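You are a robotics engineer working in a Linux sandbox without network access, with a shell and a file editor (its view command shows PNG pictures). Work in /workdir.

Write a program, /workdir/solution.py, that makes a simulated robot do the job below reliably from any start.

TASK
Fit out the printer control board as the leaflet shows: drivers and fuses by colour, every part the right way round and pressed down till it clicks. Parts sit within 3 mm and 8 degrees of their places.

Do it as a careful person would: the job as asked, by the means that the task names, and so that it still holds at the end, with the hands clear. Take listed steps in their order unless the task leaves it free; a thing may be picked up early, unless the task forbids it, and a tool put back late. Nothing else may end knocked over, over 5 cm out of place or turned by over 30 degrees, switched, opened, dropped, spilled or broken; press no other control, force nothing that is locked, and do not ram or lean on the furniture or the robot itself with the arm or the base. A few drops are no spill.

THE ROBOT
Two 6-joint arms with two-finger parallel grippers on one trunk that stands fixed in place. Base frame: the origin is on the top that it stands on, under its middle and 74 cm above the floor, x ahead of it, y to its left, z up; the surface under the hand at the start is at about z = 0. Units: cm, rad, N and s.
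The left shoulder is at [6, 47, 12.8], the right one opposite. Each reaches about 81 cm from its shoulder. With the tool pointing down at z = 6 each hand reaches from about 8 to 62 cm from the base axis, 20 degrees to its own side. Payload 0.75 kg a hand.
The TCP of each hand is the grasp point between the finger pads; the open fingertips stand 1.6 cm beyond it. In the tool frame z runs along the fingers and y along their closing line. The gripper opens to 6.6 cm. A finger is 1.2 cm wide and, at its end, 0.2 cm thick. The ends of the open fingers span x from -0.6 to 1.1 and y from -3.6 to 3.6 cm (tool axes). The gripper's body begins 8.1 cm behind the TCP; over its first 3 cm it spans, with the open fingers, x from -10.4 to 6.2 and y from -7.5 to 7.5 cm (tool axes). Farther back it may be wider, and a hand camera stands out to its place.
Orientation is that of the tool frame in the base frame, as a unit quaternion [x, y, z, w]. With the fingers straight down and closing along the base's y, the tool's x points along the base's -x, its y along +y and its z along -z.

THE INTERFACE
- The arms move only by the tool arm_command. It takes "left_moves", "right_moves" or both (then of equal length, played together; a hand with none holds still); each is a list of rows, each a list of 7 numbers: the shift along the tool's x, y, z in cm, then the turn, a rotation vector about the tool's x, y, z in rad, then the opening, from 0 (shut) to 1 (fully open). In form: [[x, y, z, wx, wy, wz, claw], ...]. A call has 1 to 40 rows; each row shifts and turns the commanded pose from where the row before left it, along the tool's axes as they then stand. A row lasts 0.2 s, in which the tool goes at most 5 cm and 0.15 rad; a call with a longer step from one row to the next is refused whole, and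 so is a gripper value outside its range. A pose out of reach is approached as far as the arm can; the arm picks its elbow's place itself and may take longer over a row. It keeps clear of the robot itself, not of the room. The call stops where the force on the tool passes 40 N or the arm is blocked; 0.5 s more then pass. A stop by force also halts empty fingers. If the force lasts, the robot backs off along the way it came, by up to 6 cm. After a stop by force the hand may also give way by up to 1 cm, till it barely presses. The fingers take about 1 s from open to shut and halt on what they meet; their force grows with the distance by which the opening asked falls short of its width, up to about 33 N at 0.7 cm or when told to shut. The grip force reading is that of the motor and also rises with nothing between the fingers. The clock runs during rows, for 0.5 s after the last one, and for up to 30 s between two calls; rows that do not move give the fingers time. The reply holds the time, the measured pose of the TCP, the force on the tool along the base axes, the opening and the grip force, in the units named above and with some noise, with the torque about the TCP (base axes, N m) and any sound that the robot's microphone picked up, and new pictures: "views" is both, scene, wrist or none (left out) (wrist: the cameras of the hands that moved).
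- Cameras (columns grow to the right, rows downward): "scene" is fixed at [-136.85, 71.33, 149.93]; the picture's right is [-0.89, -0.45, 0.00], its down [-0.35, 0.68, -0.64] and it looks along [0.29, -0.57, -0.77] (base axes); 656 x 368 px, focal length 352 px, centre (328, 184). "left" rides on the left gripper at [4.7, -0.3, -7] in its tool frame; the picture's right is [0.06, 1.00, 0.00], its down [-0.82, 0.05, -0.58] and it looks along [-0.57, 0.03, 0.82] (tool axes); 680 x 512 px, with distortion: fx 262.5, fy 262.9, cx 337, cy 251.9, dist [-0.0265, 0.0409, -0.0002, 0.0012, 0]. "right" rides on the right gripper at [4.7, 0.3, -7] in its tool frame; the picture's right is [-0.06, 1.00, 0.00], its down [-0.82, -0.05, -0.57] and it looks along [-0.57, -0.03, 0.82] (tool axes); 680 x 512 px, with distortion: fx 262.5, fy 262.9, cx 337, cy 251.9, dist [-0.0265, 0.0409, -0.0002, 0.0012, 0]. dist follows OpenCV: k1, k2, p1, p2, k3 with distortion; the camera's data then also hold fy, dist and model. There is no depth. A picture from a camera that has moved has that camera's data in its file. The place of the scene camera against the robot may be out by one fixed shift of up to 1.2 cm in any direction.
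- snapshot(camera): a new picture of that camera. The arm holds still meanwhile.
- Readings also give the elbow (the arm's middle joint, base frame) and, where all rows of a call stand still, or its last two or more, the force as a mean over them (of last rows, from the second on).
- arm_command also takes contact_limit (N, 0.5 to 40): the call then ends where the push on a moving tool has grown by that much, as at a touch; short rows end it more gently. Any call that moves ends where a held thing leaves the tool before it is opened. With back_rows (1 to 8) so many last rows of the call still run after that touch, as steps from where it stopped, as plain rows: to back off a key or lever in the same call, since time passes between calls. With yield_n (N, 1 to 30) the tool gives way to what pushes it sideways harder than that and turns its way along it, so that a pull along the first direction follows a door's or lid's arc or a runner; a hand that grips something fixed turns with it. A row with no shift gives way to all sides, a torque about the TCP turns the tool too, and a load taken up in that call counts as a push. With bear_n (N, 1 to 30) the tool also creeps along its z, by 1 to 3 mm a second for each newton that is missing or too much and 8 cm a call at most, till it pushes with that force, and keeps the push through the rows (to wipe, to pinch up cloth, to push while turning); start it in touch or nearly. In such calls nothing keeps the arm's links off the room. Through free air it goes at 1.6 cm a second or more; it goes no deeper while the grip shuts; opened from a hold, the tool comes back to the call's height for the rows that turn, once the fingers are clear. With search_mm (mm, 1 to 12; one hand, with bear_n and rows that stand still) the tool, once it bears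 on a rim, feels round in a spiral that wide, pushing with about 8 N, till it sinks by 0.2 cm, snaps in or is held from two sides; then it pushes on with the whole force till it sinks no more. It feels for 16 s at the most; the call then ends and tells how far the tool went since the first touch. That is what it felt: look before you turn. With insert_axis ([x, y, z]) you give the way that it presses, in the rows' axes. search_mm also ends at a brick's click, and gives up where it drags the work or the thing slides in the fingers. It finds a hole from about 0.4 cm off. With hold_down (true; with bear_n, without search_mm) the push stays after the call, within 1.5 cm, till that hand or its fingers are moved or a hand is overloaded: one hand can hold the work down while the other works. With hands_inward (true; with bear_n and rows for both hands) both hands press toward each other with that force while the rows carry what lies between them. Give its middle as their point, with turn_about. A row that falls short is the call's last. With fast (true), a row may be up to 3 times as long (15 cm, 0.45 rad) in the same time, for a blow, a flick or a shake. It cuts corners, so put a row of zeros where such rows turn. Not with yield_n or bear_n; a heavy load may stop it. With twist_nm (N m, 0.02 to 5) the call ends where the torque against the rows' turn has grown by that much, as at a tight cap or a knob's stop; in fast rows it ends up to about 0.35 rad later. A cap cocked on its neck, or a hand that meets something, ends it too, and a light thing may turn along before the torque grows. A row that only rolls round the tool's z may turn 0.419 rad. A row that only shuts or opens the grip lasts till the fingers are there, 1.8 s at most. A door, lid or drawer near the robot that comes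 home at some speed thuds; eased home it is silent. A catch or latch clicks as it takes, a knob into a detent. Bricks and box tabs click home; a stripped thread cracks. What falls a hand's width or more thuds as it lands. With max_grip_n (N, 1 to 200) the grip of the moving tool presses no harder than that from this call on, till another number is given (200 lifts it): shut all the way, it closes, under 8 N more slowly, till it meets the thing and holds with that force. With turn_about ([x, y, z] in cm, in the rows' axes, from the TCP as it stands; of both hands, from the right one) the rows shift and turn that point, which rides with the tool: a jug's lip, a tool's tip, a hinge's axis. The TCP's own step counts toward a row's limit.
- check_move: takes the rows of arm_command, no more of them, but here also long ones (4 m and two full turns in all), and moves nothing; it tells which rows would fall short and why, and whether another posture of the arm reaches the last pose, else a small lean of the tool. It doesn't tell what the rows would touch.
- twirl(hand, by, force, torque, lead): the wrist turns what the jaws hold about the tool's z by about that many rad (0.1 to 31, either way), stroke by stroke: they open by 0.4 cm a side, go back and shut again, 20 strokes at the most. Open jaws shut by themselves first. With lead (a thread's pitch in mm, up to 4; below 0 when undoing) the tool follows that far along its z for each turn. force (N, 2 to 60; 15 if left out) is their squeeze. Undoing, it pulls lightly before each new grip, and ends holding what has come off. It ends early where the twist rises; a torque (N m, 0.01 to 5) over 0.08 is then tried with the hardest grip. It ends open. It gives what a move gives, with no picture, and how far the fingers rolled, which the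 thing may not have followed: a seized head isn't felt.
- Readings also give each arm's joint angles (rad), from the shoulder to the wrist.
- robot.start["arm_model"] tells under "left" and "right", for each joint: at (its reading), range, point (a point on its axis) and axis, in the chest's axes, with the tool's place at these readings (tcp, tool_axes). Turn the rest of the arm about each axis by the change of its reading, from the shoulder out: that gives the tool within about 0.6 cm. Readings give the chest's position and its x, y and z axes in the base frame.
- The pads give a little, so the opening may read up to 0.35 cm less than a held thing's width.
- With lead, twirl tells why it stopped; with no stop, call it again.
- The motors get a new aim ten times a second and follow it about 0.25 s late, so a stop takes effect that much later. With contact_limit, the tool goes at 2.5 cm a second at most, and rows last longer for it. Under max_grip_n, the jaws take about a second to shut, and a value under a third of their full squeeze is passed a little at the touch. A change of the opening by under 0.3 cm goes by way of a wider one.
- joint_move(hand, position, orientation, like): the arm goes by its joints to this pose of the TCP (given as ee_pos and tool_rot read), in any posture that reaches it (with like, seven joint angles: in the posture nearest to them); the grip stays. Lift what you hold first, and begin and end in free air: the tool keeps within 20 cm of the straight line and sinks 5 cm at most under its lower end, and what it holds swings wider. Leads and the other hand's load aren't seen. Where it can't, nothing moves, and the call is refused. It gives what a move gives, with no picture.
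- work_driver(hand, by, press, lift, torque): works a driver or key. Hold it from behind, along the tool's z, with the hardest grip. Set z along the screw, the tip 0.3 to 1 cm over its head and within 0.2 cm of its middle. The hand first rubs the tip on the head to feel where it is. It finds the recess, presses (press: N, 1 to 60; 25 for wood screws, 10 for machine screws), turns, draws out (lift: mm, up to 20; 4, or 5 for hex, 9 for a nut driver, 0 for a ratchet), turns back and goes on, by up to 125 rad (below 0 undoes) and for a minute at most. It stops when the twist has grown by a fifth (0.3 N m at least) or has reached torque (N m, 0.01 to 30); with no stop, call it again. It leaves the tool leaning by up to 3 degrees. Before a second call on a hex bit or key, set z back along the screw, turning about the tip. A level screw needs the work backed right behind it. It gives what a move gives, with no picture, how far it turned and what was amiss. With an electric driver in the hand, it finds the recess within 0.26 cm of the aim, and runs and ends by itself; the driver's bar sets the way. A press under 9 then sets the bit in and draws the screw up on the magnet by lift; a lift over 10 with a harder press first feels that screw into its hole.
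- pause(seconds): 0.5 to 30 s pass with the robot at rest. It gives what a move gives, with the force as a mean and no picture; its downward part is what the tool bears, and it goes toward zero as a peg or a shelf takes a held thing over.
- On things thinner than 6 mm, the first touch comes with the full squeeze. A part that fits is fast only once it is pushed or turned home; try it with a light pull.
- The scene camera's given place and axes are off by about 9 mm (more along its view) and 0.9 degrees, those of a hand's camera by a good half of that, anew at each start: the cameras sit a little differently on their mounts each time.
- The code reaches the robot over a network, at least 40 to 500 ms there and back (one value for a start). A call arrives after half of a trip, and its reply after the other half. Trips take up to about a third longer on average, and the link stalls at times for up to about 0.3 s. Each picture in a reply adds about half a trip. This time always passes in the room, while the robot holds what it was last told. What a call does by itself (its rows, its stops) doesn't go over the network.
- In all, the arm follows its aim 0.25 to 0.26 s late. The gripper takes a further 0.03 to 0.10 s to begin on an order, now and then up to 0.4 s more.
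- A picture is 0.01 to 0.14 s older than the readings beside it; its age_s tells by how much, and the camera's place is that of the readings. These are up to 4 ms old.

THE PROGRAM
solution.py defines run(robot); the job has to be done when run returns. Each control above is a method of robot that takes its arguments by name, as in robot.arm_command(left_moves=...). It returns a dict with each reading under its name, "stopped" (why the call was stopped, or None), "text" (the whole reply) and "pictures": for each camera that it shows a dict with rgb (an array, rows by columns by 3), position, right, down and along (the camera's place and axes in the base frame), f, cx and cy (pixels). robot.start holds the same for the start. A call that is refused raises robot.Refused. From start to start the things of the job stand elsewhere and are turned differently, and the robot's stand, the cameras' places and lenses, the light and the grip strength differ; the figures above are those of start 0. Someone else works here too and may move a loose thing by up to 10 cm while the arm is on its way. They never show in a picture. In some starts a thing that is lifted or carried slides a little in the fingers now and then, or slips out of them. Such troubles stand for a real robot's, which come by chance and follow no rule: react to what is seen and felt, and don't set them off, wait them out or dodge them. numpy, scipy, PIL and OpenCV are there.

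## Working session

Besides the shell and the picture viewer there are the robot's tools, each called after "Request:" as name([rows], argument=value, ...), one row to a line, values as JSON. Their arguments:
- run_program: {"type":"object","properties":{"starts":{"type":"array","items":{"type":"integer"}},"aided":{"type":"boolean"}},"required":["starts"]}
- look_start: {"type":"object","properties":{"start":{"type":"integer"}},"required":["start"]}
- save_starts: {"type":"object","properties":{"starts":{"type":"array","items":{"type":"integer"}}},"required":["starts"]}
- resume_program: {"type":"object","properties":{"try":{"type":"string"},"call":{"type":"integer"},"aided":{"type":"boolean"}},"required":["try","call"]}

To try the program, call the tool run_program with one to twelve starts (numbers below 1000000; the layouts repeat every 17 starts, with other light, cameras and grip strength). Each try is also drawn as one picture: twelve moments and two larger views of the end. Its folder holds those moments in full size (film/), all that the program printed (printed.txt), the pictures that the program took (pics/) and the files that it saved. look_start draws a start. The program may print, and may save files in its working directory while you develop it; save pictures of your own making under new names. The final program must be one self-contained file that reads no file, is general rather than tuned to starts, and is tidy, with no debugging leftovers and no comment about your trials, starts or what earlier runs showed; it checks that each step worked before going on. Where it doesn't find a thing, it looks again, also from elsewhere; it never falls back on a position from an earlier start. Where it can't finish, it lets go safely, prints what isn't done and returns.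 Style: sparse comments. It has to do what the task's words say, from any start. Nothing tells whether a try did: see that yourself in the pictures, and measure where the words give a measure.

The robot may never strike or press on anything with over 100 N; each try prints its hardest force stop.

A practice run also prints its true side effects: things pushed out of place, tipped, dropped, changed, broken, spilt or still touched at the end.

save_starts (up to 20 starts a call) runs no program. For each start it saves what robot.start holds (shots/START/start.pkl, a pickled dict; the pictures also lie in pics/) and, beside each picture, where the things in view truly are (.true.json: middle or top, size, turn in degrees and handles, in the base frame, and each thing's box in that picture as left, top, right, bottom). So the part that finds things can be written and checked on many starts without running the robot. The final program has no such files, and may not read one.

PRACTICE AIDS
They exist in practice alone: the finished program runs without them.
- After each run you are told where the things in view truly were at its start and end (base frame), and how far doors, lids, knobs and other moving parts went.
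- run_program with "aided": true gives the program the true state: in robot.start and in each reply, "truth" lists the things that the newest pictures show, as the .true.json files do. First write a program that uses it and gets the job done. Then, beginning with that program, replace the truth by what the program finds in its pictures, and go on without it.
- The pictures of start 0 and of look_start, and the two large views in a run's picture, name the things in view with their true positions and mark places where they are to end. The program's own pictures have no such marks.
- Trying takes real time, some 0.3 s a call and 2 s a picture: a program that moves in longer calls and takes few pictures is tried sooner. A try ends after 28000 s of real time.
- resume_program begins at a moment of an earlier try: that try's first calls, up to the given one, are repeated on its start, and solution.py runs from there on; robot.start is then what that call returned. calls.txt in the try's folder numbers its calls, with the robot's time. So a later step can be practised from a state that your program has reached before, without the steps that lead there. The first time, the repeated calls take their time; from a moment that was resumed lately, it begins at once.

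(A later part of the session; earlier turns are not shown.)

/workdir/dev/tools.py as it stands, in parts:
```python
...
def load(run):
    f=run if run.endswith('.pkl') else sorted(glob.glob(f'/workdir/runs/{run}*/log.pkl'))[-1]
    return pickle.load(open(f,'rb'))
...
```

View /workdir/tmp/a.png

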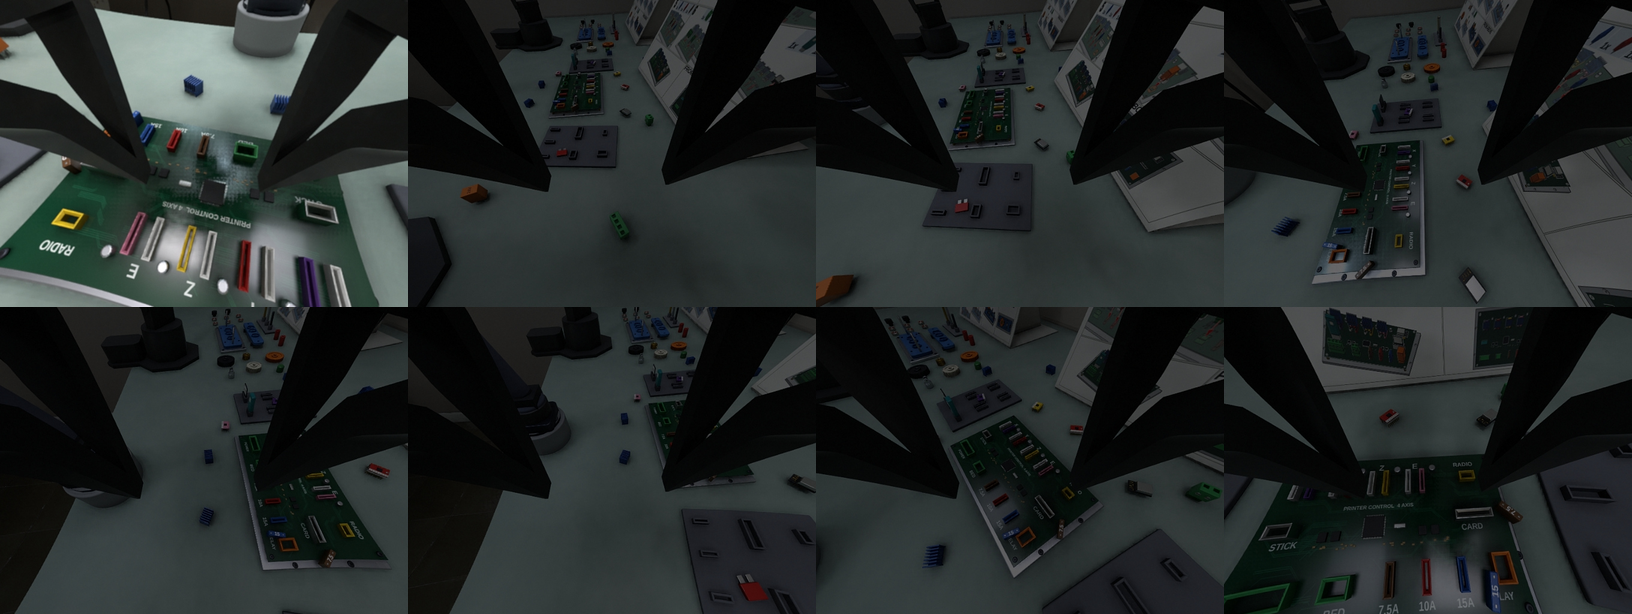

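```bash
cd /workdir; ls -la . dev src data runs; cat dev/base0.py
```

```text
.:
total 48
drwxr-xr-x 10 agent agent 4096 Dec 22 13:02 .
drwxr-xr-x 22 root  root  4096 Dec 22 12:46 ..
drwxr-xr-x  2 agent agent 4096 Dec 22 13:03 data
drwxr-xr-x  2 agent agent 4096 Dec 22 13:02 dev
drwxr-xr-x  2 agent agent 4096 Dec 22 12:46 pics
drwxr-xr-x 23 agent agent 4096 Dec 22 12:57 runs
drwxr-xr-x 19 agent agent 4096 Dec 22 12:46 shots
-rw-r--r--  1 agent agent 4871 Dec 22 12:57 solution.py
drwxr-xr-x  2 agent agent 4096 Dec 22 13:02 src
drwxr-xr-x  3 agent agent 4096 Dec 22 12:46 start0
drwxr-xr-x  2 agent agent 4096 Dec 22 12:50 tmp

data:
total 74896
drwxr-xr-x  2 agent agent     4096 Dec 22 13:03 .
drwxr-xr-x 10 agent agent     4096 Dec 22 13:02 ..
-rw-r--r--  1 agent agent  3827612 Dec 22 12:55 004_start0.pkl
-rw-r--r--  1 agent agent  2778497 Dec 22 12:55 005_start0.pkl
-rw-r--r--  1 agent agent  2796475 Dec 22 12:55 005_start1.pkl
-rw-r--r--  1 agent agent  2871437 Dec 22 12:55 005_start2.pkl
-rw-r--r--  1 agent agent  2673751 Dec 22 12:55 005_start3.pkl
-rw-r--r--  1 agent agent  3047114 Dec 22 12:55 005_start4.pkl
-rw-r--r--  1 agent agent  2800872 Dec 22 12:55 005_start5.pkl
-rw-r--r--  1 agent agent  3202509 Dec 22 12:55 006_start10.pkl
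-rw-r--r--  1 agent agent  3325188 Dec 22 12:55 006_start11.pkl
-rw-r--r--  1 agent agent  3016472 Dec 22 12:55 006_start12.pkl
-rw-r--r--  1 agent agent  2997924 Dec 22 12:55 006_start13.pkl
-rw-r--r--  1 agent agent  3178002 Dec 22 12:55 006_start14.pkl
-rw-r--r--  1 agent agent  2724039 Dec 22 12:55 006_start15.pkl
-rw-r--r--  1 agent agent  3243760 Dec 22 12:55 006_start16.pkl
-rw-r--r--  1 agent agent  3097401 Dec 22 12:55 006_start17.pkl
-rw-r--r--  1 agent agent  2960466 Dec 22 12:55 006_start6.pkl
-rw-r--r--  1 agent agent  2873510 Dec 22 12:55 006_start7.pkl
-rw-r--r--  1 agent agent  3378306 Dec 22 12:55 006_start8.pkl
-rw-r--r--  1 agent agent  2968827 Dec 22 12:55 006_start9.pkl
-rw-r--r--  1 agent agent 17028793 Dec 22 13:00 007_start8.pkl
-rw-r--r--  1 agent agent  1781472 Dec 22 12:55 ba0.pkl
-rw-r--r--  1 agent agent     1477 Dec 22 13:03 boardpar.pkl
-rw-r--r--  1 agent agent    74299 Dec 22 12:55 layouts.pkl

dev:
total 32
drwxr-xr-x  2 agent agent 4096 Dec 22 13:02 .
drwxr-xr-x 10 agent agent 4096 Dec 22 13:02 ..
-rw-r--r--  1 agent agent 2347 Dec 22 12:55 ba0.py
-rw-r--r--  1 agent agent 3437 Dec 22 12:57 base0.py
-rw-r--r--  1 agent agent 2658 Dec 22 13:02 cal_board.py
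-rw-r--r--  1 agent agent 2714 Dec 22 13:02 calib.py
-rw-r--r--  1 agent agent  612 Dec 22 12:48 mont.py
-rw-r--r--  1 agent agent 1223 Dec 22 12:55 tools.py

runs:
total 92
drwxr-xr-x 23 agent agent 4096 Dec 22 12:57 .
drwxr-xr-x 10 agent agent 4096 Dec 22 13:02 ..
drwxr-xr-x  4 agent agent 4096 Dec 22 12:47 003_start0
drwxr-xr-x  4 agent agent 4096 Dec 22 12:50 004_start0
drwxr-xr-x  4 agent agent 4096 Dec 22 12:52 005_start0
drwxr-xr-x  4 agent agent 4096 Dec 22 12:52 005_start1
drwxr-xr-x  4 agent agent 4096 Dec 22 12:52 005_start2
drwxr-xr-x  4 agent agent 4096 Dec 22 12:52 005_start3
drwxr-xr-x  4 agent agent 4096 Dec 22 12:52 005_start4
drwxr-xr-x  4 agent agent 4096 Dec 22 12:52 005_start5
drwxr-xr-x  4 agent agent 4096 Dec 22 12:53 006_start10
drwxr-xr-x  4 agent agent 4096 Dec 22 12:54 006_start11
drwxr-xr-x  4 agent agent 4096 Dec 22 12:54 006_start12
drwxr-xr-x  4 agent agent 4096 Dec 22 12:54 006_start13
drwxr-xr-x  4 agent agent 4096 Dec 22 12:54 006_start14
drwxr-xr-x  4 agent agent 4096 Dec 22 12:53 006_start15
drwxr-xr-x  4 agent agent 4096 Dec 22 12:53 006_start16
drwxr-xr-x  4 agent agent 4096 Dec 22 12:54 006_start17
drwxr-xr-x  4 agent agent 4096 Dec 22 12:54 006_start6
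drwxr-xr-x  4 agent agent 4096 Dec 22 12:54 006_start7
drwxr-xr-x  4 agent agent 4096 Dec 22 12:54 006_start8
drwxr-xr-x  4 agent agent 4096 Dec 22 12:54 006_start9
drwxr-xr-x  4 agent agent 4096 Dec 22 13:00 007_start8

src:
total 24
drwxr-xr-x  2 agent agent 4096 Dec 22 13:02 .
drwxr-xr-x 10 agent agent 4096 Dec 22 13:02 ..
-rw-r--r--  1 agent agent 4984 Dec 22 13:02 a_geom.py
-rw-r--r--  1 agent agent 6196 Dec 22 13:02 c_fit.py
import numpy as np, cv2, pickle, time, os
from scipy.spatial.transform import Rotation as Rot
np.set_printoptions(precision=3, suppress=True, linewidth=160)
DOWN = np.diag([-1., 1., -1.])
def rz(a): return Rot.from_rotvec([0,0,a]).as_matrix()
def ry(a): return Rot.from_rotvec([0,a,0]).as_matrix()
def rx(a): return Rot.from_rotvec([a,0,0]).as_matrix()
def ori(yaw=0, pitch=0, roll=0):
    return rz(np.radians(yaw)) @ ry(np.radians(pitch)) @ rx(np.radians(roll)) @ DOWN
L1,A1,L2,L3=np.hypot(5.955,30),np.arctan2(5.955,30),30.0,19.98
def fk(side,q):
    m = -1 if side=='left' else 1
    q1,q2,q4,q5,q6,q7=q
    B=rz(m*q1); sh=np.array([6,-47*m,12.8])
    el=sh+B@np.array([L1*np.sin(q2+A1),0,L1*np.cos(q2+A1)])
    F=B@ry(q2+q4); wr=el+F[:,2]*L2
    R=F@rz(m*q5)@ry(q6)@rz(m*q7)
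    return wr+R[:,2]*L3,R
def ik(side,p,R):
    m = -1 if side=='left' else 1
    w=np.array(p)-R[:,2]*L3-np.array([6,-47*m,12.8])
    a=np.arctan2(w[1],w[0]); r=np.hypot(w[0],w[1]); d=np.linalg.norm(w)
    c=(d*d-L1*L1-L2*L2)/(2*L1*L2)
    if abs(c)>1: return None
    e=np.arccos(c)
    q2=np.arctan2(r,w[2])-np.arctan2(L2*np.sin(e),L1+L2*np.cos(e))-A1; q4=e+A1
    M=(rz(a)@ry(q2+q4)).T@R
    q6=np.arccos(np.clip(M[2,2],-1,1)); q5=np.arctan2(M[1,2],M[0,2]); q7=np.arctan2(M[2,1],-M[2,0])
    return np.array([m*a,q2,q4,m*q5,q6,m*q7])
LOG=[]
class Arm:
    def __init__(s, robot, side):
        s.robot, s.side = robot, side
        s.take(robot.start)
        s.cp, s.cR = s.p.copy(), s.R.copy()
        s.claw = min(1,s.width/6.6)
    def take(s, r):
        s.r = r
        s.p = np.array(r[s.side+'_ee_pos']); s.R = Rot.from_quat(r[s.side+'_tool_rot']).as_matrix()
        s.q = np.array(r[s.side+'_joint angles'])[[0,1,3,4,5,6]]; s.width = r[s.side+'_width']; s.f=np.array(r[s.side+'_force'])
    def rows(s, p, R, claw=None, step=4., still=0):
        if claw is not None: s.claw = claw
        w = Rot.from_matrix(s.cR.T @ R).as_rotvec()
        n = int(max(1, np.ceil(np.linalg.norm(p-s.cp)/step), np.ceil(np.linalg.norm(w)/0.14)))
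        out=[]; Rc=s.cR.copy()
        for i in range(n):
            out.append([*(Rc.T@(p-s.cp)/n), *(w/n), s.claw]); Rc = Rc@Rot.from_rotvec(w/n).as_matrix()
        s.cp, s.cR = np.array(p,float), R.copy()
        return [[float(v) for v in r] for r in out]+[[0,0,0,0,0,0,s.claw]]*still
    def go(s, p, R=None, claw=None, step=4., still=0, tag=None, quiet=True, **kw):
        p=np.array(p,float); R = s.cR if R is None else R
        q=ik(s.side,p,R)
        if q is None or q[2]<0.3 or q[4]>2.17 or abs(q[5])>3 or q[1]>1.2:
            print('unreachable',tag,p,q); return None
        if tag is not None: kw['views']='wrist'
        t=time.time()
        r = s.robot.arm_command(**{s.side+'_moves': s.rows(p,R,claw,step,still)}, **kw)
        s.take(r)
        if r['stopped']: s.cp,s.cR=s.p.copy(),s.R.copy()
        e=dict(r); e.update(tag=tag,side=s.side,cp=s.cp.copy(),cR=s.cR.copy(),claw=s.claw,kw=kw)
        e['pictures']={k:dict(v,rgb=cv2.imencode('.jpg',v['rgb'][...,::-1],[1,97,cv2.IMWRITE_JPEG_SAMPLING_FACTOR,cv2.IMWRITE_JPEG_SAMPLING_FACTOR_444])[1]) for k,v in r.get('pictures',{}).items()}
        LOG.append(e)
        if not quiet or r['stopped']: print(len(LOG)-1,tag,s.side,p,'err',s.p-p,np.degrees(Rot.from_matrix(s.R@R.T).as_rotvec()),'F',s.f,'w',s.width,'t',r['time_s'],r['stopped'],'real %.1f'%(time.time()-t))
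        return r
def dump():
    pickle.dump(LOG, open('log.pkl','wb'))
```

```bash
cd /workdir; cat src/a_geom.py src/c_fit.py
```

```text
"""Fits out the printer control board: finds each part, turns it upright, plugs it in and checks it."""
import itertools

import cv2
import numpy as np
from scipy.optimize import least_squares
from scipy.spatial.transform import Rotation

# ---------------------------------------------------------------- geometry (cm, rad)

X, Y, Z = np.eye(3)
DEG = np.pi / 180
CORNERS = np.array(list(itertools.product((0, 1), repeat=3)), float)
norm = np.linalg.norm


def rot(vector):
    return cv2.Rodrigues(np.array(vector, float))[0]


def rotvec(R):
    return Rotation.from_matrix(R[..., :3, :3]).as_rotvec()


def frame(p=(0, 0, 0), R=np.eye(3)):
    T = np.eye(4)
    T[:3, :3], T[:3, 3] = R, p
    return T


def inv(T):
    return np.linalg.inv(T)


def carry(T, points):
    return points @ T[:3, :3].T + T[:3, 3]


def nudge(T, step):
    """Shifts a frame and turns it about its own origin, along its parent's axes."""
    return frame(T[:3, 3] + step[:3], rot(step[3:]) @ T[:3, :3])


def gap(A, B):
    """The nudge that takes frame B to frame A."""
    return np.r_[A[:3, 3] - B[:3, 3], rotvec(A[:3, :3] @ B[:3, :3].T)]


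def heading(T):
    return np.arctan2(T[1, 0], T[0, 0])


def on_table(x, y, yaw):
    return frame((x, y, 0), rot(yaw * Z))


# ---------------------------------------------------------------- shapes

def ring(x, y, w, d, z):
    return np.array([[x + a * w / 2, y + b * d / 2, z] for a, b in ((-1, -1), (1, -1), (1, 1), (-1, 1))])


def band(lower, upper, paint):
    return [(np.array([lower[i - 1], lower[i], upper[i], upper[i - 1]]), paint) for i in range(4)]


def block(x, y, w, d, z0, z1, paint):
    lower, upper = ring(x, y, w, d, z0), ring(x, y, w, d, z1)
    return band(lower, upper, paint) + [(upper, paint), (lower[::-1], paint)]


def top_mark(x, y, w, d, z, paint):
    return [(ring(x, y, w, d, z), paint)]


def front_mark(x, z, w, h, y, paint):
    return [(ring(x, z, w, h, y)[:, [0, 2, 1]], paint)]


def socket(x, y, w, d, z0, z1, paint, wall=0.17):
    floor, throat = (ring(x, y, w - 2 * wall, d - 2 * wall, z) for z in (z0, z1 - wall))
    rim = ring(x, y, w, d, z1)
    return ([(floor, "hole")] + band(throat, floor, paint + " inside") + band(rim, throat, paint + " rim")
            + band(ring(x, y, w, d, z0), rim, paint))


class Shape:
    """Solids made of painted quads; a paint's first word names its colour."""

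    def __init__(self, solids):
        self.solids = solids
        faces = [face for solid in solids for face in solid]
        self.quads = np.array([quad for quad, _ in faces])
        normals = np.cross(self.quads[:, 2] - self.quads[:, 0], self.quads[:, 3] - self.quads[:, 1])
        self.normals = normals / norm(normals, axis=1, keepdims=True)
        self.offsets = (self.normals * self.quads[:, 0]).sum(1)
        keys = [(paint, *np.rint(2 * n)) for (_, paint), n in zip(faces, self.normals)]
        groups = list(dict.fromkeys(keys))
        self.group = np.array([0] + [groups.index(key) + 1 for key in keys], np.uint8)
        self.colours = [key[0].split()[0] for key in groups]
        points = [np.vstack([quad for quad, _ in solid]) for solid in solids]
        self.boxes = np.array([[p.min(0), p.max(0)] for p in points])
        self.lo, self.hi = self.boxes[:, 0].min(0), self.boxes[:, 1].max(0)
        self.size, self.middle = self.hi - self.lo, (self.lo + self.hi) / 2
        self.corners = self.lo + CORNERS * self.size
        self.vertices = np.unique(np.vstack(points).round(3), axis=0)
        self.first = np.cumsum([0] + [len(solid) for solid in solids])
        self.tree = self.split(np.arange(len(solids)))

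    def split(self, members):
        for axis in (2, 0, 1):
            lo, hi = self.boxes[members, :, axis].T
            for level in np.unique(hi)[:-1]:
                under = hi <= level
                if (lo[~under] >= level - 1e-6).all():
                    return axis, level, self.split(members[under]), self.split(members[~under])
        return [face for m in members for face in range(self.first[m], self.first[m + 1])]

    def back_to_front(self, eye, node):
        if isinstance(node, list):
            return node
        axis, level, under, over = node
        far, near = (under, over) if eye[axis] > level else (over, under)
        return self.back_to_front(eye, far) + self.back_to_front(eye, near)

    def draw(self, view, T, window, fine):
        """Face numbers (0 for none) in a window of the picture, with `fine` samples per pixel."""
        x0, y0, x1, y1 = window
        eye = -T[:3, 3] @ T[:3, :3]
        facing = self.normals @ eye > self.offsets
        quads = np.rint(16 * ((view.project(carry(T, self.quads)) - (x0, y0) + 0.5) * fine - 0.5)).astype(np.int32)
        faces = np.zeros(((y1 - y0) * fine, (x1 - x0) * fine), np.uint8)
        for face in self.back_to_front(eye, self.tree):
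            if facing[face]:
                cv2.fillConvexPoly(faces, quads[face], face + 1, cv2.LINE_8, 4)
        return faces
from a_geom import *

# ---------------------------------------------------------------- matching shapes to pictures

FINE = 4


def smooth(image, sigma):
    return cv2.GaussianBlur(image, (0, 0), sigma, borderType=cv2.BORDER_REPLICATE)


def grow(mask, pixels):
    return cv2.dilate(mask, cv2.getStructuringElement(cv2.MORPH_ELLIPSE, (2 * pixels + 1,) * 2))


class View:
    """A hand camera's picture without its distortion."""

    def __init__(self, picture, blur=1.0):
        self.focal, self.centre = np.array([picture["f"], picture["fy"]]), np.array([picture["cx"], picture["cy"]])
        K = np.array([[picture["f"], 0, picture["cx"]], [0, picture["fy"], picture["cy"]], [0, 0, 1]])
        raw = np.asarray(picture["rgb"], np.float32)
        self.height, self.width = raw.shape[:2]
        u, v = cv2.initUndistortRectifyMap(K, np.array(picture["dist"], float), None, K, raw.shape[1::-1], cv2.CV_32F)
        self.rgb = np.maximum(cv2.remap(raw, u, v, cv2.INTER_CUBIC, borderMode=cv2.BORDER_REPLICATE), 0)
        self.inside = ((u > 1) & (v > 1) & (u < self.width - 2) & (v < self.height - 2)).astype(np.uint8)
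        self.clear = self.inside
        self.blur = blur

    def project(self, points):
        return points[..., :2] / np.maximum(points[..., 2:], 0.5) * self.focal + self.centre

    def rays(self, pixels):
        xy = (np.asarray(pixels, float) - self.centre) / self.focal
        return np.concatenate([xy, np.ones_like(xy[..., :1])], -1)

    def window(self, points, margin):
        if points[:, 2].min() < 2:
            return None
        pixels = self.project(points)
        x0, y0 = np.maximum(pixels.min(0) - margin, 0).astype(int)
        x1, y1 = np.minimum(pixels.max(0) + margin + 1, (self.width, self.height)).astype(int)
        return (x0, y0, x1, y1) if min(x1 - x0, y1 - y0) > margin + 3 else None

    def blank(self, mask, points, margin=0):
        hull = cv2.convexHull(np.rint(self.project(points)).astype(np.int32))
        cv2.fillConvexPoly(mask, hull, 0)
        if margin:
            cv2.polylines(mask, [hull], True, 0, 2 * margin)


class Match:
    """A shape drawn at a pose in the camera's frame, in the colours that suit the picture best."""

    def __init__(self, view, shape, T, clear, soften=0.0, foreign=None, window=None):
        self.T, self.seen = T, 0.0
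        blur = np.hypot(view.blur, soften)
        self.window = window or view.window(carry(T, shape.corners), int(4 + 3 * blur))
        if self.window is None:
            return
        x0, y0, x1, y1 = self.window
        h, w, count = y1 - y0, x1 - x0, len(shape.colours) + 1
        usable = clear[y0:y1, x0:x1].astype(np.float32)
        if not usable.any():
            return
        faces = shape.draw(view, T, self.window, FINE)
        cells = shape.group[faces].reshape(h, FINE, w, FINE) + count * np.arange(h * w).reshape(h, 1, w, 1)
        cover = np.bincount(cells.ravel(), minlength=h * w * count).astype(np.float32).reshape(h, w, count)
        cover = smooth(cover / FINE ** 2, blur)
        outside = cover[..., 0]
        self.area = ((1 - outside) * usable).sum()
        if self.area < 12:
            return
        self.seen = self.area / (1 - outside).sum()
        image = view.rgb[y0:y1, x0:x1]
        if soften:
            image = smooth(image, soften)
        trust = np.clip(20 * outside - 19, 0, 1) * (usable + 0.01)
        if foreign is not None:
            trust = trust * (foreign[y0:y1, x0:x1] ** 4 + 1e-4)
        known = np.dstack([image * trust[..., None], trust])
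        known = smooth(known, 1.2 * blur + 0.4) + 0.003 * smooth(known, 3 * blur + 2)
        behind = known[..., :3] / (known[..., 3:] + 1e-9)
        self.pixels = near = np.nonzero((outside < 0.995) & (usable > 0))
        A, wanted = cover[near][:, 1:], image[near] - outside[near][:, None] * behind[near]
        mean = A.T @ image[near] / (A.sum(0)[:, None] + 1e-6)
        weight = np.ones(len(A), np.float32)
        for _ in range(2):
            weighted = A.T * weight
            self.paints = np.linalg.solve(weighted @ A + 0.3 * np.eye(count - 1), weighted @ wanted + 0.3 * mean)
            self.paints = np.clip(self.paints, 0, 280).astype(np.float32)
            self.residual = wanted - A @ self.paints
            squares = (self.residual ** 2).sum(1)
            self.noise = np.median(squares) + 30
            weight = 1 / (1 + squares / (6 * self.noise))
        self.view, self.shape, self.faces, self.cover = view, shape, faces[FINE // 2::FINE, FINE // 2::FINE], cover
        self.behind, self.weight, self.usable, self.blur = behind, weight, usable, blur

    def equations(self):
        """Normal equations for a nudge of the pose."""
        x0, y0, x1, y1 = self.window
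        near, view, T = self.pixels, self.view, self.T
        layers = np.dstack([self.cover[..., 1:] @ self.paints, self.cover[..., 0]])
        kernel = np.array([[1, -8, 0, 8, -1]], np.float32) / 12
        slopes = [cv2.filter2D(layers, -1, k, borderType=cv2.BORDER_REPLICATE)[near] for k in (kernel, kernel.T)]
        gx, gy = (s[:, :3] + s[:, 3:] * self.behind[near] for s in slopes)
        normals = self.shape.normals @ T[:3, :3].T
        planes = np.vstack([np.zeros(3), normals / (self.shape.offsets + normals @ T[:3, 3] - 1e-9)[:, None]])
        rays = view.rays(np.dstack(np.meshgrid(np.arange(x0, x1), np.arange(y0, y1))))
        depths = carry(T, self.shape.corners)[:, 2]
        nearness = (planes[self.faces] * rays).sum(2).astype(np.float32)
        close = grow(nearness, 2)
        nearness = np.where(close > 0, close, cv2.dilate(close, np.ones((9, 9), np.uint8)))
        nearness = np.clip(nearness[near], 1 / depths.max(), 1 / depths.min())[:, None]
        rays = rays[near]
        gx, gy = gx * view.focal[0] * nearness, gy * view.focal[1] * nearness
        gz = -gx * rays[:, :1] - gy * rays[:, 1:2]
        ax, ay, az = (rays / nearness - T[:3, 3]).T[..., None]
        J = np.stack([gx, gy, gz, ay * gz - az * gy, az * gx - ax * gz, ax * gy - ay * gx]).reshape(6, -1)
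        weighted = J * np.repeat(self.weight, 3) / (self.noise * 12 * self.blur)
        return weighted @ J.T, weighted @ self.residual.ravel()
```

```bash
cd /workdir; cat dev/tools.py dev/calib.py dev/cal_board.py; cat dev/mont.py; sed -n '/^def run/,$p' solution.py
```

```text
import sys,pickle,glob,cv2,numpy as np
sys.path.insert(0,'/workdir/dev')
from mont import mont
def load(run):
    f=run if run.endswith('.pkl') else sorted(glob.glob(f'/workdir/runs/{run}*/log.pkl'))[-1]
    return pickle.load(open(f,'rb'))
def img(e,side=None):
    p=e['pictures'][side or e['side']]['rgb']
    return p if p.ndim==3 else cv2.imdecode(p,1)[...,::-1].copy()
from scipy.spatial.transform import Rotation as Rot
np.set_printoptions(precision=3, suppress=True, linewidth=170)
def camof(e,side=None):
    p=e['pictures'][side or e['side']]
    K=np.array([[p['f'],0,p['cx']],[0,p['fy'],p['cy']],[0,0,1.]])
    T=np.eye(4); T[:3,:3]=Rot.from_matrix(np.array([p['right'],p['down'],p['along']]).T).as_matrix(); T[:3,3]=p['position']
    return K,np.array(p['dist'],float),T
def proj(P,K,D,T):
    X=(P-T[:3,3])@T[:3,:3]; z=np.maximum(X[...,2],1e-3); x,y=X[...,0]/z,X[...,1]/z
    r=x*x+y*y; g=1+D[0]*r+D[1]*r*r+D[4]*r**3
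    return np.stack([K[0,0]*(x*g+2*D[2]*x*y+D[3]*(r+2*x*x))+K[0,2],K[1,1]*(y*g+D[2]*(r+2*y*y)+2*D[3]*x*y)+K[1,2]],-1)
def vec2T(v):
    T=np.eye(4); T[:3,:3]=Rot.from_rotvec(v[3:]).as_matrix(); T[:3,3]=v[:3]; return T
def T2vec(T): return np.r_[T[:3,3],Rot.from_matrix(T[:3,:3]).as_rotvec()]
import sys; sys.path.insert(0,'/workdir/src')
from tools import *
from c_fit import *
cv2.setNumThreads(1)
def mkview(e,side=None,blur=1.0):
    side=side or e['side']
    return View(dict(e['pictures'][side],rgb=img(e,side)),blur)
def resid(view,shape,T,window,clear=None):
    m=Match(view,shape,T,view.clear if clear is None else clear,window=window,foreign=getattr(view,'fg',None))
    x0,y0,x1,y1=window; r=np.zeros((y1-y0,x1-x0,3),np.float32); w=np.zeros(r.shape[:2],np.float32)
    if m.seen:
        r[m.pixels]=m.residual; w[m.pixels]=m.weight/m.noise
    return m,r,w
def pred(m,paints,behind): return m.cover[...,1:]@paints+m.cover[...,:1]*behind
def fit_geom(build,p,obs,iters=4,h=0.025,sig=0.3,pose_sig=None):
    """obs: list of [view,T(,clear)]; with pose_sig the poses are marginalised and updated"""
    p=np.array(p,float); p0=p.copy(); n=len(p)
    for it in range(iters):
        sh=build(p); var=[(build(p+h*d),build(p-h*d)) for d in np.eye(n)]
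        H=np.eye(n)/sig**2; g=(p0-p)/sig**2; back=[]
        for o in obs:
            v,T=o[:2]; cl=o[2] if len(o)>2 else v.clear
            win=v.window(carry(T,sh.corners),8)
            if win is None: continue
            m,r,w=resid(v,sh,T,win,cl)
            if m.seen<.6: continue
            J=[]
            for a,b in var:
                ma,mb=Match(v,a,T,cl,window=win),Match(v,b,T,cl,window=win)
                J.append((pred(ma,m.paints,m.behind)-pred(mb,m.paints,m.behind)).ravel()/(2*h) if ma.seen and mb.seen else np.zeros(r.size))
            if pose_sig is not None:
                for d in np.diag([h,h,3*h,h,h,h]):
                    ma,mb=Match(v,sh,nudge(T,d),cl,window=win),Match(v,sh,nudge(T,-d),cl,window=win)
                    J.append((pred(ma,m.paints,m.behind)-pred(mb,m.paints,m.behind)).ravel()/(2*d.sum()))
            J=np.array(J); W=J*np.repeat(w.ravel(),3)/12
            Hh,gg=W@J.T,W@r.ravel()
            if pose_sig is not None:
                C=np.linalg.inv(Hh[n:,n:]+np.diag(1/np.array(pose_sig)**2)); B=Hh[:n,n:]
                back.append((o,C,B,gg[n:])); Hh,gg=Hh[:n,:n]-B@C@B.T,gg[:n]-B@C@gg[n:]
            H+=Hh; g+=gg
        d=np.clip(np.linalg.solve(H,g)*1.2,-.06,.06); p+=d
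        for o,C,B,gg in back: o[1]=nudge(o[1],C@(gg-B.T@d))
    return p,np.sqrt(np.diag(np.linalg.inv(H)))
def show(m,size=200):
    x0,y0,x1,y1=m.window
    a=m.view.rgb[y0:y1,x0:x1]; b=pred(m,m.paints,m.behind)
    s=size/max(a.shape[:2]); out=np.zeros((2*size,size,3),np.uint8)
    for k,i in enumerate((a,b)):
        i=cv2.resize(np.clip(i*1.4,0,255).astype(np.uint8)[::-1,::-1],None,fx=s,fy=s,interpolation=cv2.INTER_CUBIC)[:size,:size]
        out[k*size:k*size+i.shape[0],:i.shape[1]]=i
    return out
from calib import *
import time
V,Ts=pickle.load(open('/workdir/data/ba0.pkl','rb'))
B=on_table(28-(411/60-8),-7-(818/60-12),(-90+.9)*DEG)
views=[]
for e,T in zip(V,Ts):
    v=mkview(e,blur=.8)
    dark=((v.rgb.max(2)<52)&(np.ptp(smooth(v.rgb,1.5),axis=2)<9)).astype(np.uint8)
    dark=cv2.morphologyEx(dark,cv2.MORPH_OPEN,np.ones((5,5),np.uint8))
    n,lab=cv2.connectedComponents(dark); f=np.isin(lab,np.unique(lab[330:]))&(lab>0)
    v.clear=v.inside*(1-grow(f.astype(np.uint8),5)); views.append([v,inv(T)@B])
P=1.4
def px(a,b): return [(a-818-.0157*(b-411))/60,(-(b-411)-.0157*(a-818))/60]
items={}
for c,(a,b) in dict(purple=(358,208),red=(559,204),yellow=(760,201),pink=(958,198)).items():
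    items[c]=(lambda p,c=c:Shape([socket(p[0]-p[6],p[1],p[2],p[3],P,p[4],'white',p[5]),socket(p[0]+p[6],p[1],p[2],p[3],P,p[4],c,p[5])]),px(a,b)+[.55,2.35,2.0,.16,.635])
for n,c,(a,b),w,d,h in [('radio','yellow',(1246,188),1.4,.8,2.0),('stick','metal',(358,425),1.6,.9,2.3),('card','metal',(1238,400),2.8,.65,2.5),('power','green',(386,655),3.1,1.15,2.2),('bed','green',(650,650),1.6,1.15,2.2),
   ('f1','brown',(856,638),.55,1.9,2.05),('f2','red',(1005,636),.55,1.9,2.05),('f3','blue',(1156,635),.55,1.9,2.05),('relay','orange',(1320,620),1.4,1.8,2.2)]:
    items[n]=(lambda p,c=c:Shape([socket(p[0],p[1],p[2],p[3],P,p[4],c,p[5])]),px(a,b)+[w,d,h,.16])
items['mcu']=(lambda p:Shape([block(p[0],p[1],p[2],p[2],P,p[3],'black')]),px(757,432)+[1.6,1.52])
for n,ab in dict(c1=(553,467),c2=(1028,460)).items():
    items[n]=(lambda p:Shape([block(p[0]+s,p[1],p[2],p[3],P,p[4],'black') for s in(-.5,.5)]),px(*ab)+[.6,.65,1.6])
par={k:np.array(v[1]) for k,v in items.items()}
for rnd in range(3):
    for k in items:
        par[k],sd=fit_geom(items[k][0],par[k],views,iters=3)
        if rnd==2: print(k,par[k],sd.max().round(3))
    shapes={k:items[k][0](par[k]) for k in items}
    if rnd>0:
      for o in views:
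        t=time.time();T0=o[1];T=T0
        for it in range(3):
            H=np.eye(6)*1e-2;g=np.zeros(6)
            for s in shapes.values():
                m=Match(o[0],s,T,o[0].clear)
                if m.seen>.3: a,b=m.equations(); H+=a;g+=b
            T=nudge(T,np.linalg.solve(H,g))
        if rnd==2: print(gap(T,T0)*[1,1,1,57,57,57],np.sqrt(np.diag(np.linalg.inv(H)))*[1,1,1,57,57,57],round(time.time()-t,2))
pickle.dump(par,open('/workdir/data/boardpar.pkl','wb'))
ims=[]
for k,i in [('purple',4),('yellow',12),('radio',12),('stick',4),('card',12),('power',3),('f2',10),('relay',12),('card',8)]:
    m=Match(views[i][0],shapes[k],views[i][1],views[i][0].clear)
    if m.seen: ims.append(show(m))
mont(ims,'/workdir/tmp/a.png',9,1,rot=False)
import sys
from PIL import Image
def mont(files,out,cols=2,scale=1.0,rot=True):
    ims=[Image.open(f).convert('RGB') if isinstance(f,str) else Image.fromarray(f) for f in files]
    if rot: ims=[i.rotate(180) for i in ims]
    ims=[i.resize((int(i.width*scale),int(i.height*scale)),Image.LANCZOS) for i in ims]
    w=max(i.width for i in ims);h=max(i.height for i in ims)
    W=Image.new('RGB',(w*cols,h*((len(ims)+cols-1)//cols)))
    for k,i in enumerate(ims): W.paste(i,((k%cols)*w,(k//cols)*h))
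    W.save(out)
if __name__=='__main__':
    mont(sys.argv[4:],sys.argv[1],int(sys.argv[2]),float(sys.argv[3]))
def run(robot):
    L,R = Arm(robot,'left'),Arm(robot,'right')
    L.go([30,14,20],ori(-90,-75))
    R.go([30,-8,12],ori(0,0)); L.go(L.cp,tag='grip')
    R.go([30,-8,12],ori(90,0)); L.go(L.cp,tag='grip')
    R.go([30,-8,12],ori(-90,0),claw=.3); L.go(L.cp,tag='grip')
    R.go([30,-8,17],ori(0,0),claw=.3); L.go([30,4,18],tag='grip')
    L.go([30,14,20]);R.go([30,-8,17],ori(-90,0),claw=.3); L.go([30,4,18],tag='grip')
    L.go([30,25,22],ori(-60,0))
    for A,y in ((R,-4),(L,2)):
        A.go([27,y,14],ori(0,0))
        for c in (1,.7,.45,.3,.1,0): A.go(A.cp,claw=c,still=3,tag='claw')
        A.go([27,y,6.5],ori(0,0),claw=1,tag='step')
        for k in range(2): A.go(A.cp,still=10,tag='step')
        for ax in range(3):
            for d in [.1,.1,.2,.2,.4,-.1,-.1,-.2,-.2,-.4]:
                A.go(A.cp+np.eye(3)[ax]*d*(1.5 if ax==2 else 1),tag='step')
        rng=np.random.default_rng(0)
        c=A.cp.copy()
        for k in range(40):
            A.go(c+rng.normal(0,.35,3),Rot.from_rotvec(rng.normal(0,.015,3)).as_matrix()@ori(0,0),tag='rand' if k<15 else None)
        A.go([30,y*3,16]);
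        A.go([30,30 if A is L else -35,20])
    for pit in (0,-45,-55,-65,40,50):
        R.go([34,-37,9],ori(0 if pit<0 else 180,pit),claw=.4)
        R.go([34,-37,5.5])
        r=R.go([34,-37,-1],contact_limit=8,step=.3,quiet=False,tag='touch')
        R.go([34,-37,9])
        if pit==-65: R.go([34,-37,9],ori(20,0))
    dump()
```

View /workdir/start0/pics/000_right.png

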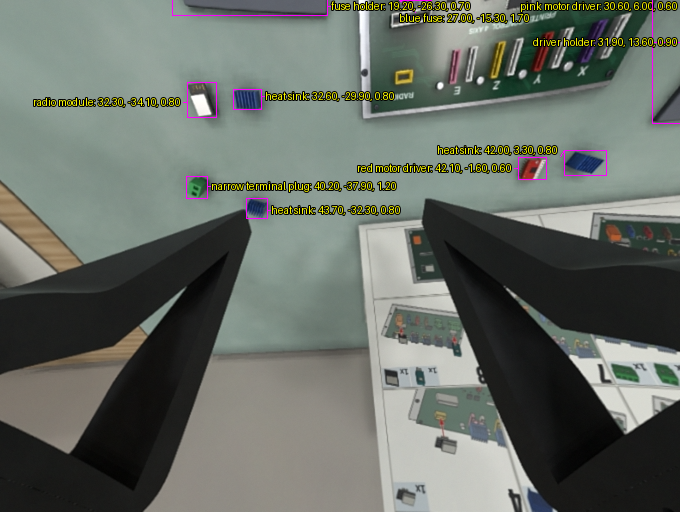

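```bash
cd /workdir/dev; export OPENBLAS_NUM_THREADS=1; cat > /tmp/a.py <<'E'
from tools import *
L=load('/workdir/data/004_start0.pkl')
for i,e in enumerate(L):
    if e['pictures']: print(i,e['tag'],e['side'],e['cp'],np.degrees(Rot.from_matrix(e['cR']@np.diag([-1,1,-1])).as_euler('ZYX')).round(),e['claw'])
Y=pickle.load(open('/workdir/data/layouts.pkl','rb'))
print(type(Y[0]))
for k in Y[0]: print(k, Y[0][k] if isinstance(Y[0],dict) else '')
E
PYTHONPATH=. python /tmp/a.py | cut -c1-330
```

```text
Traceback (most recent call last):
  File "/tmp/a.py", line 1, in <module>
    from tools import *
  File "/workdir/dev/tools.py", line 1, in <module>
    import sys,pickle,glob,cv2,numpy as np
ModuleNotFoundError: No module named 'cv2'
```

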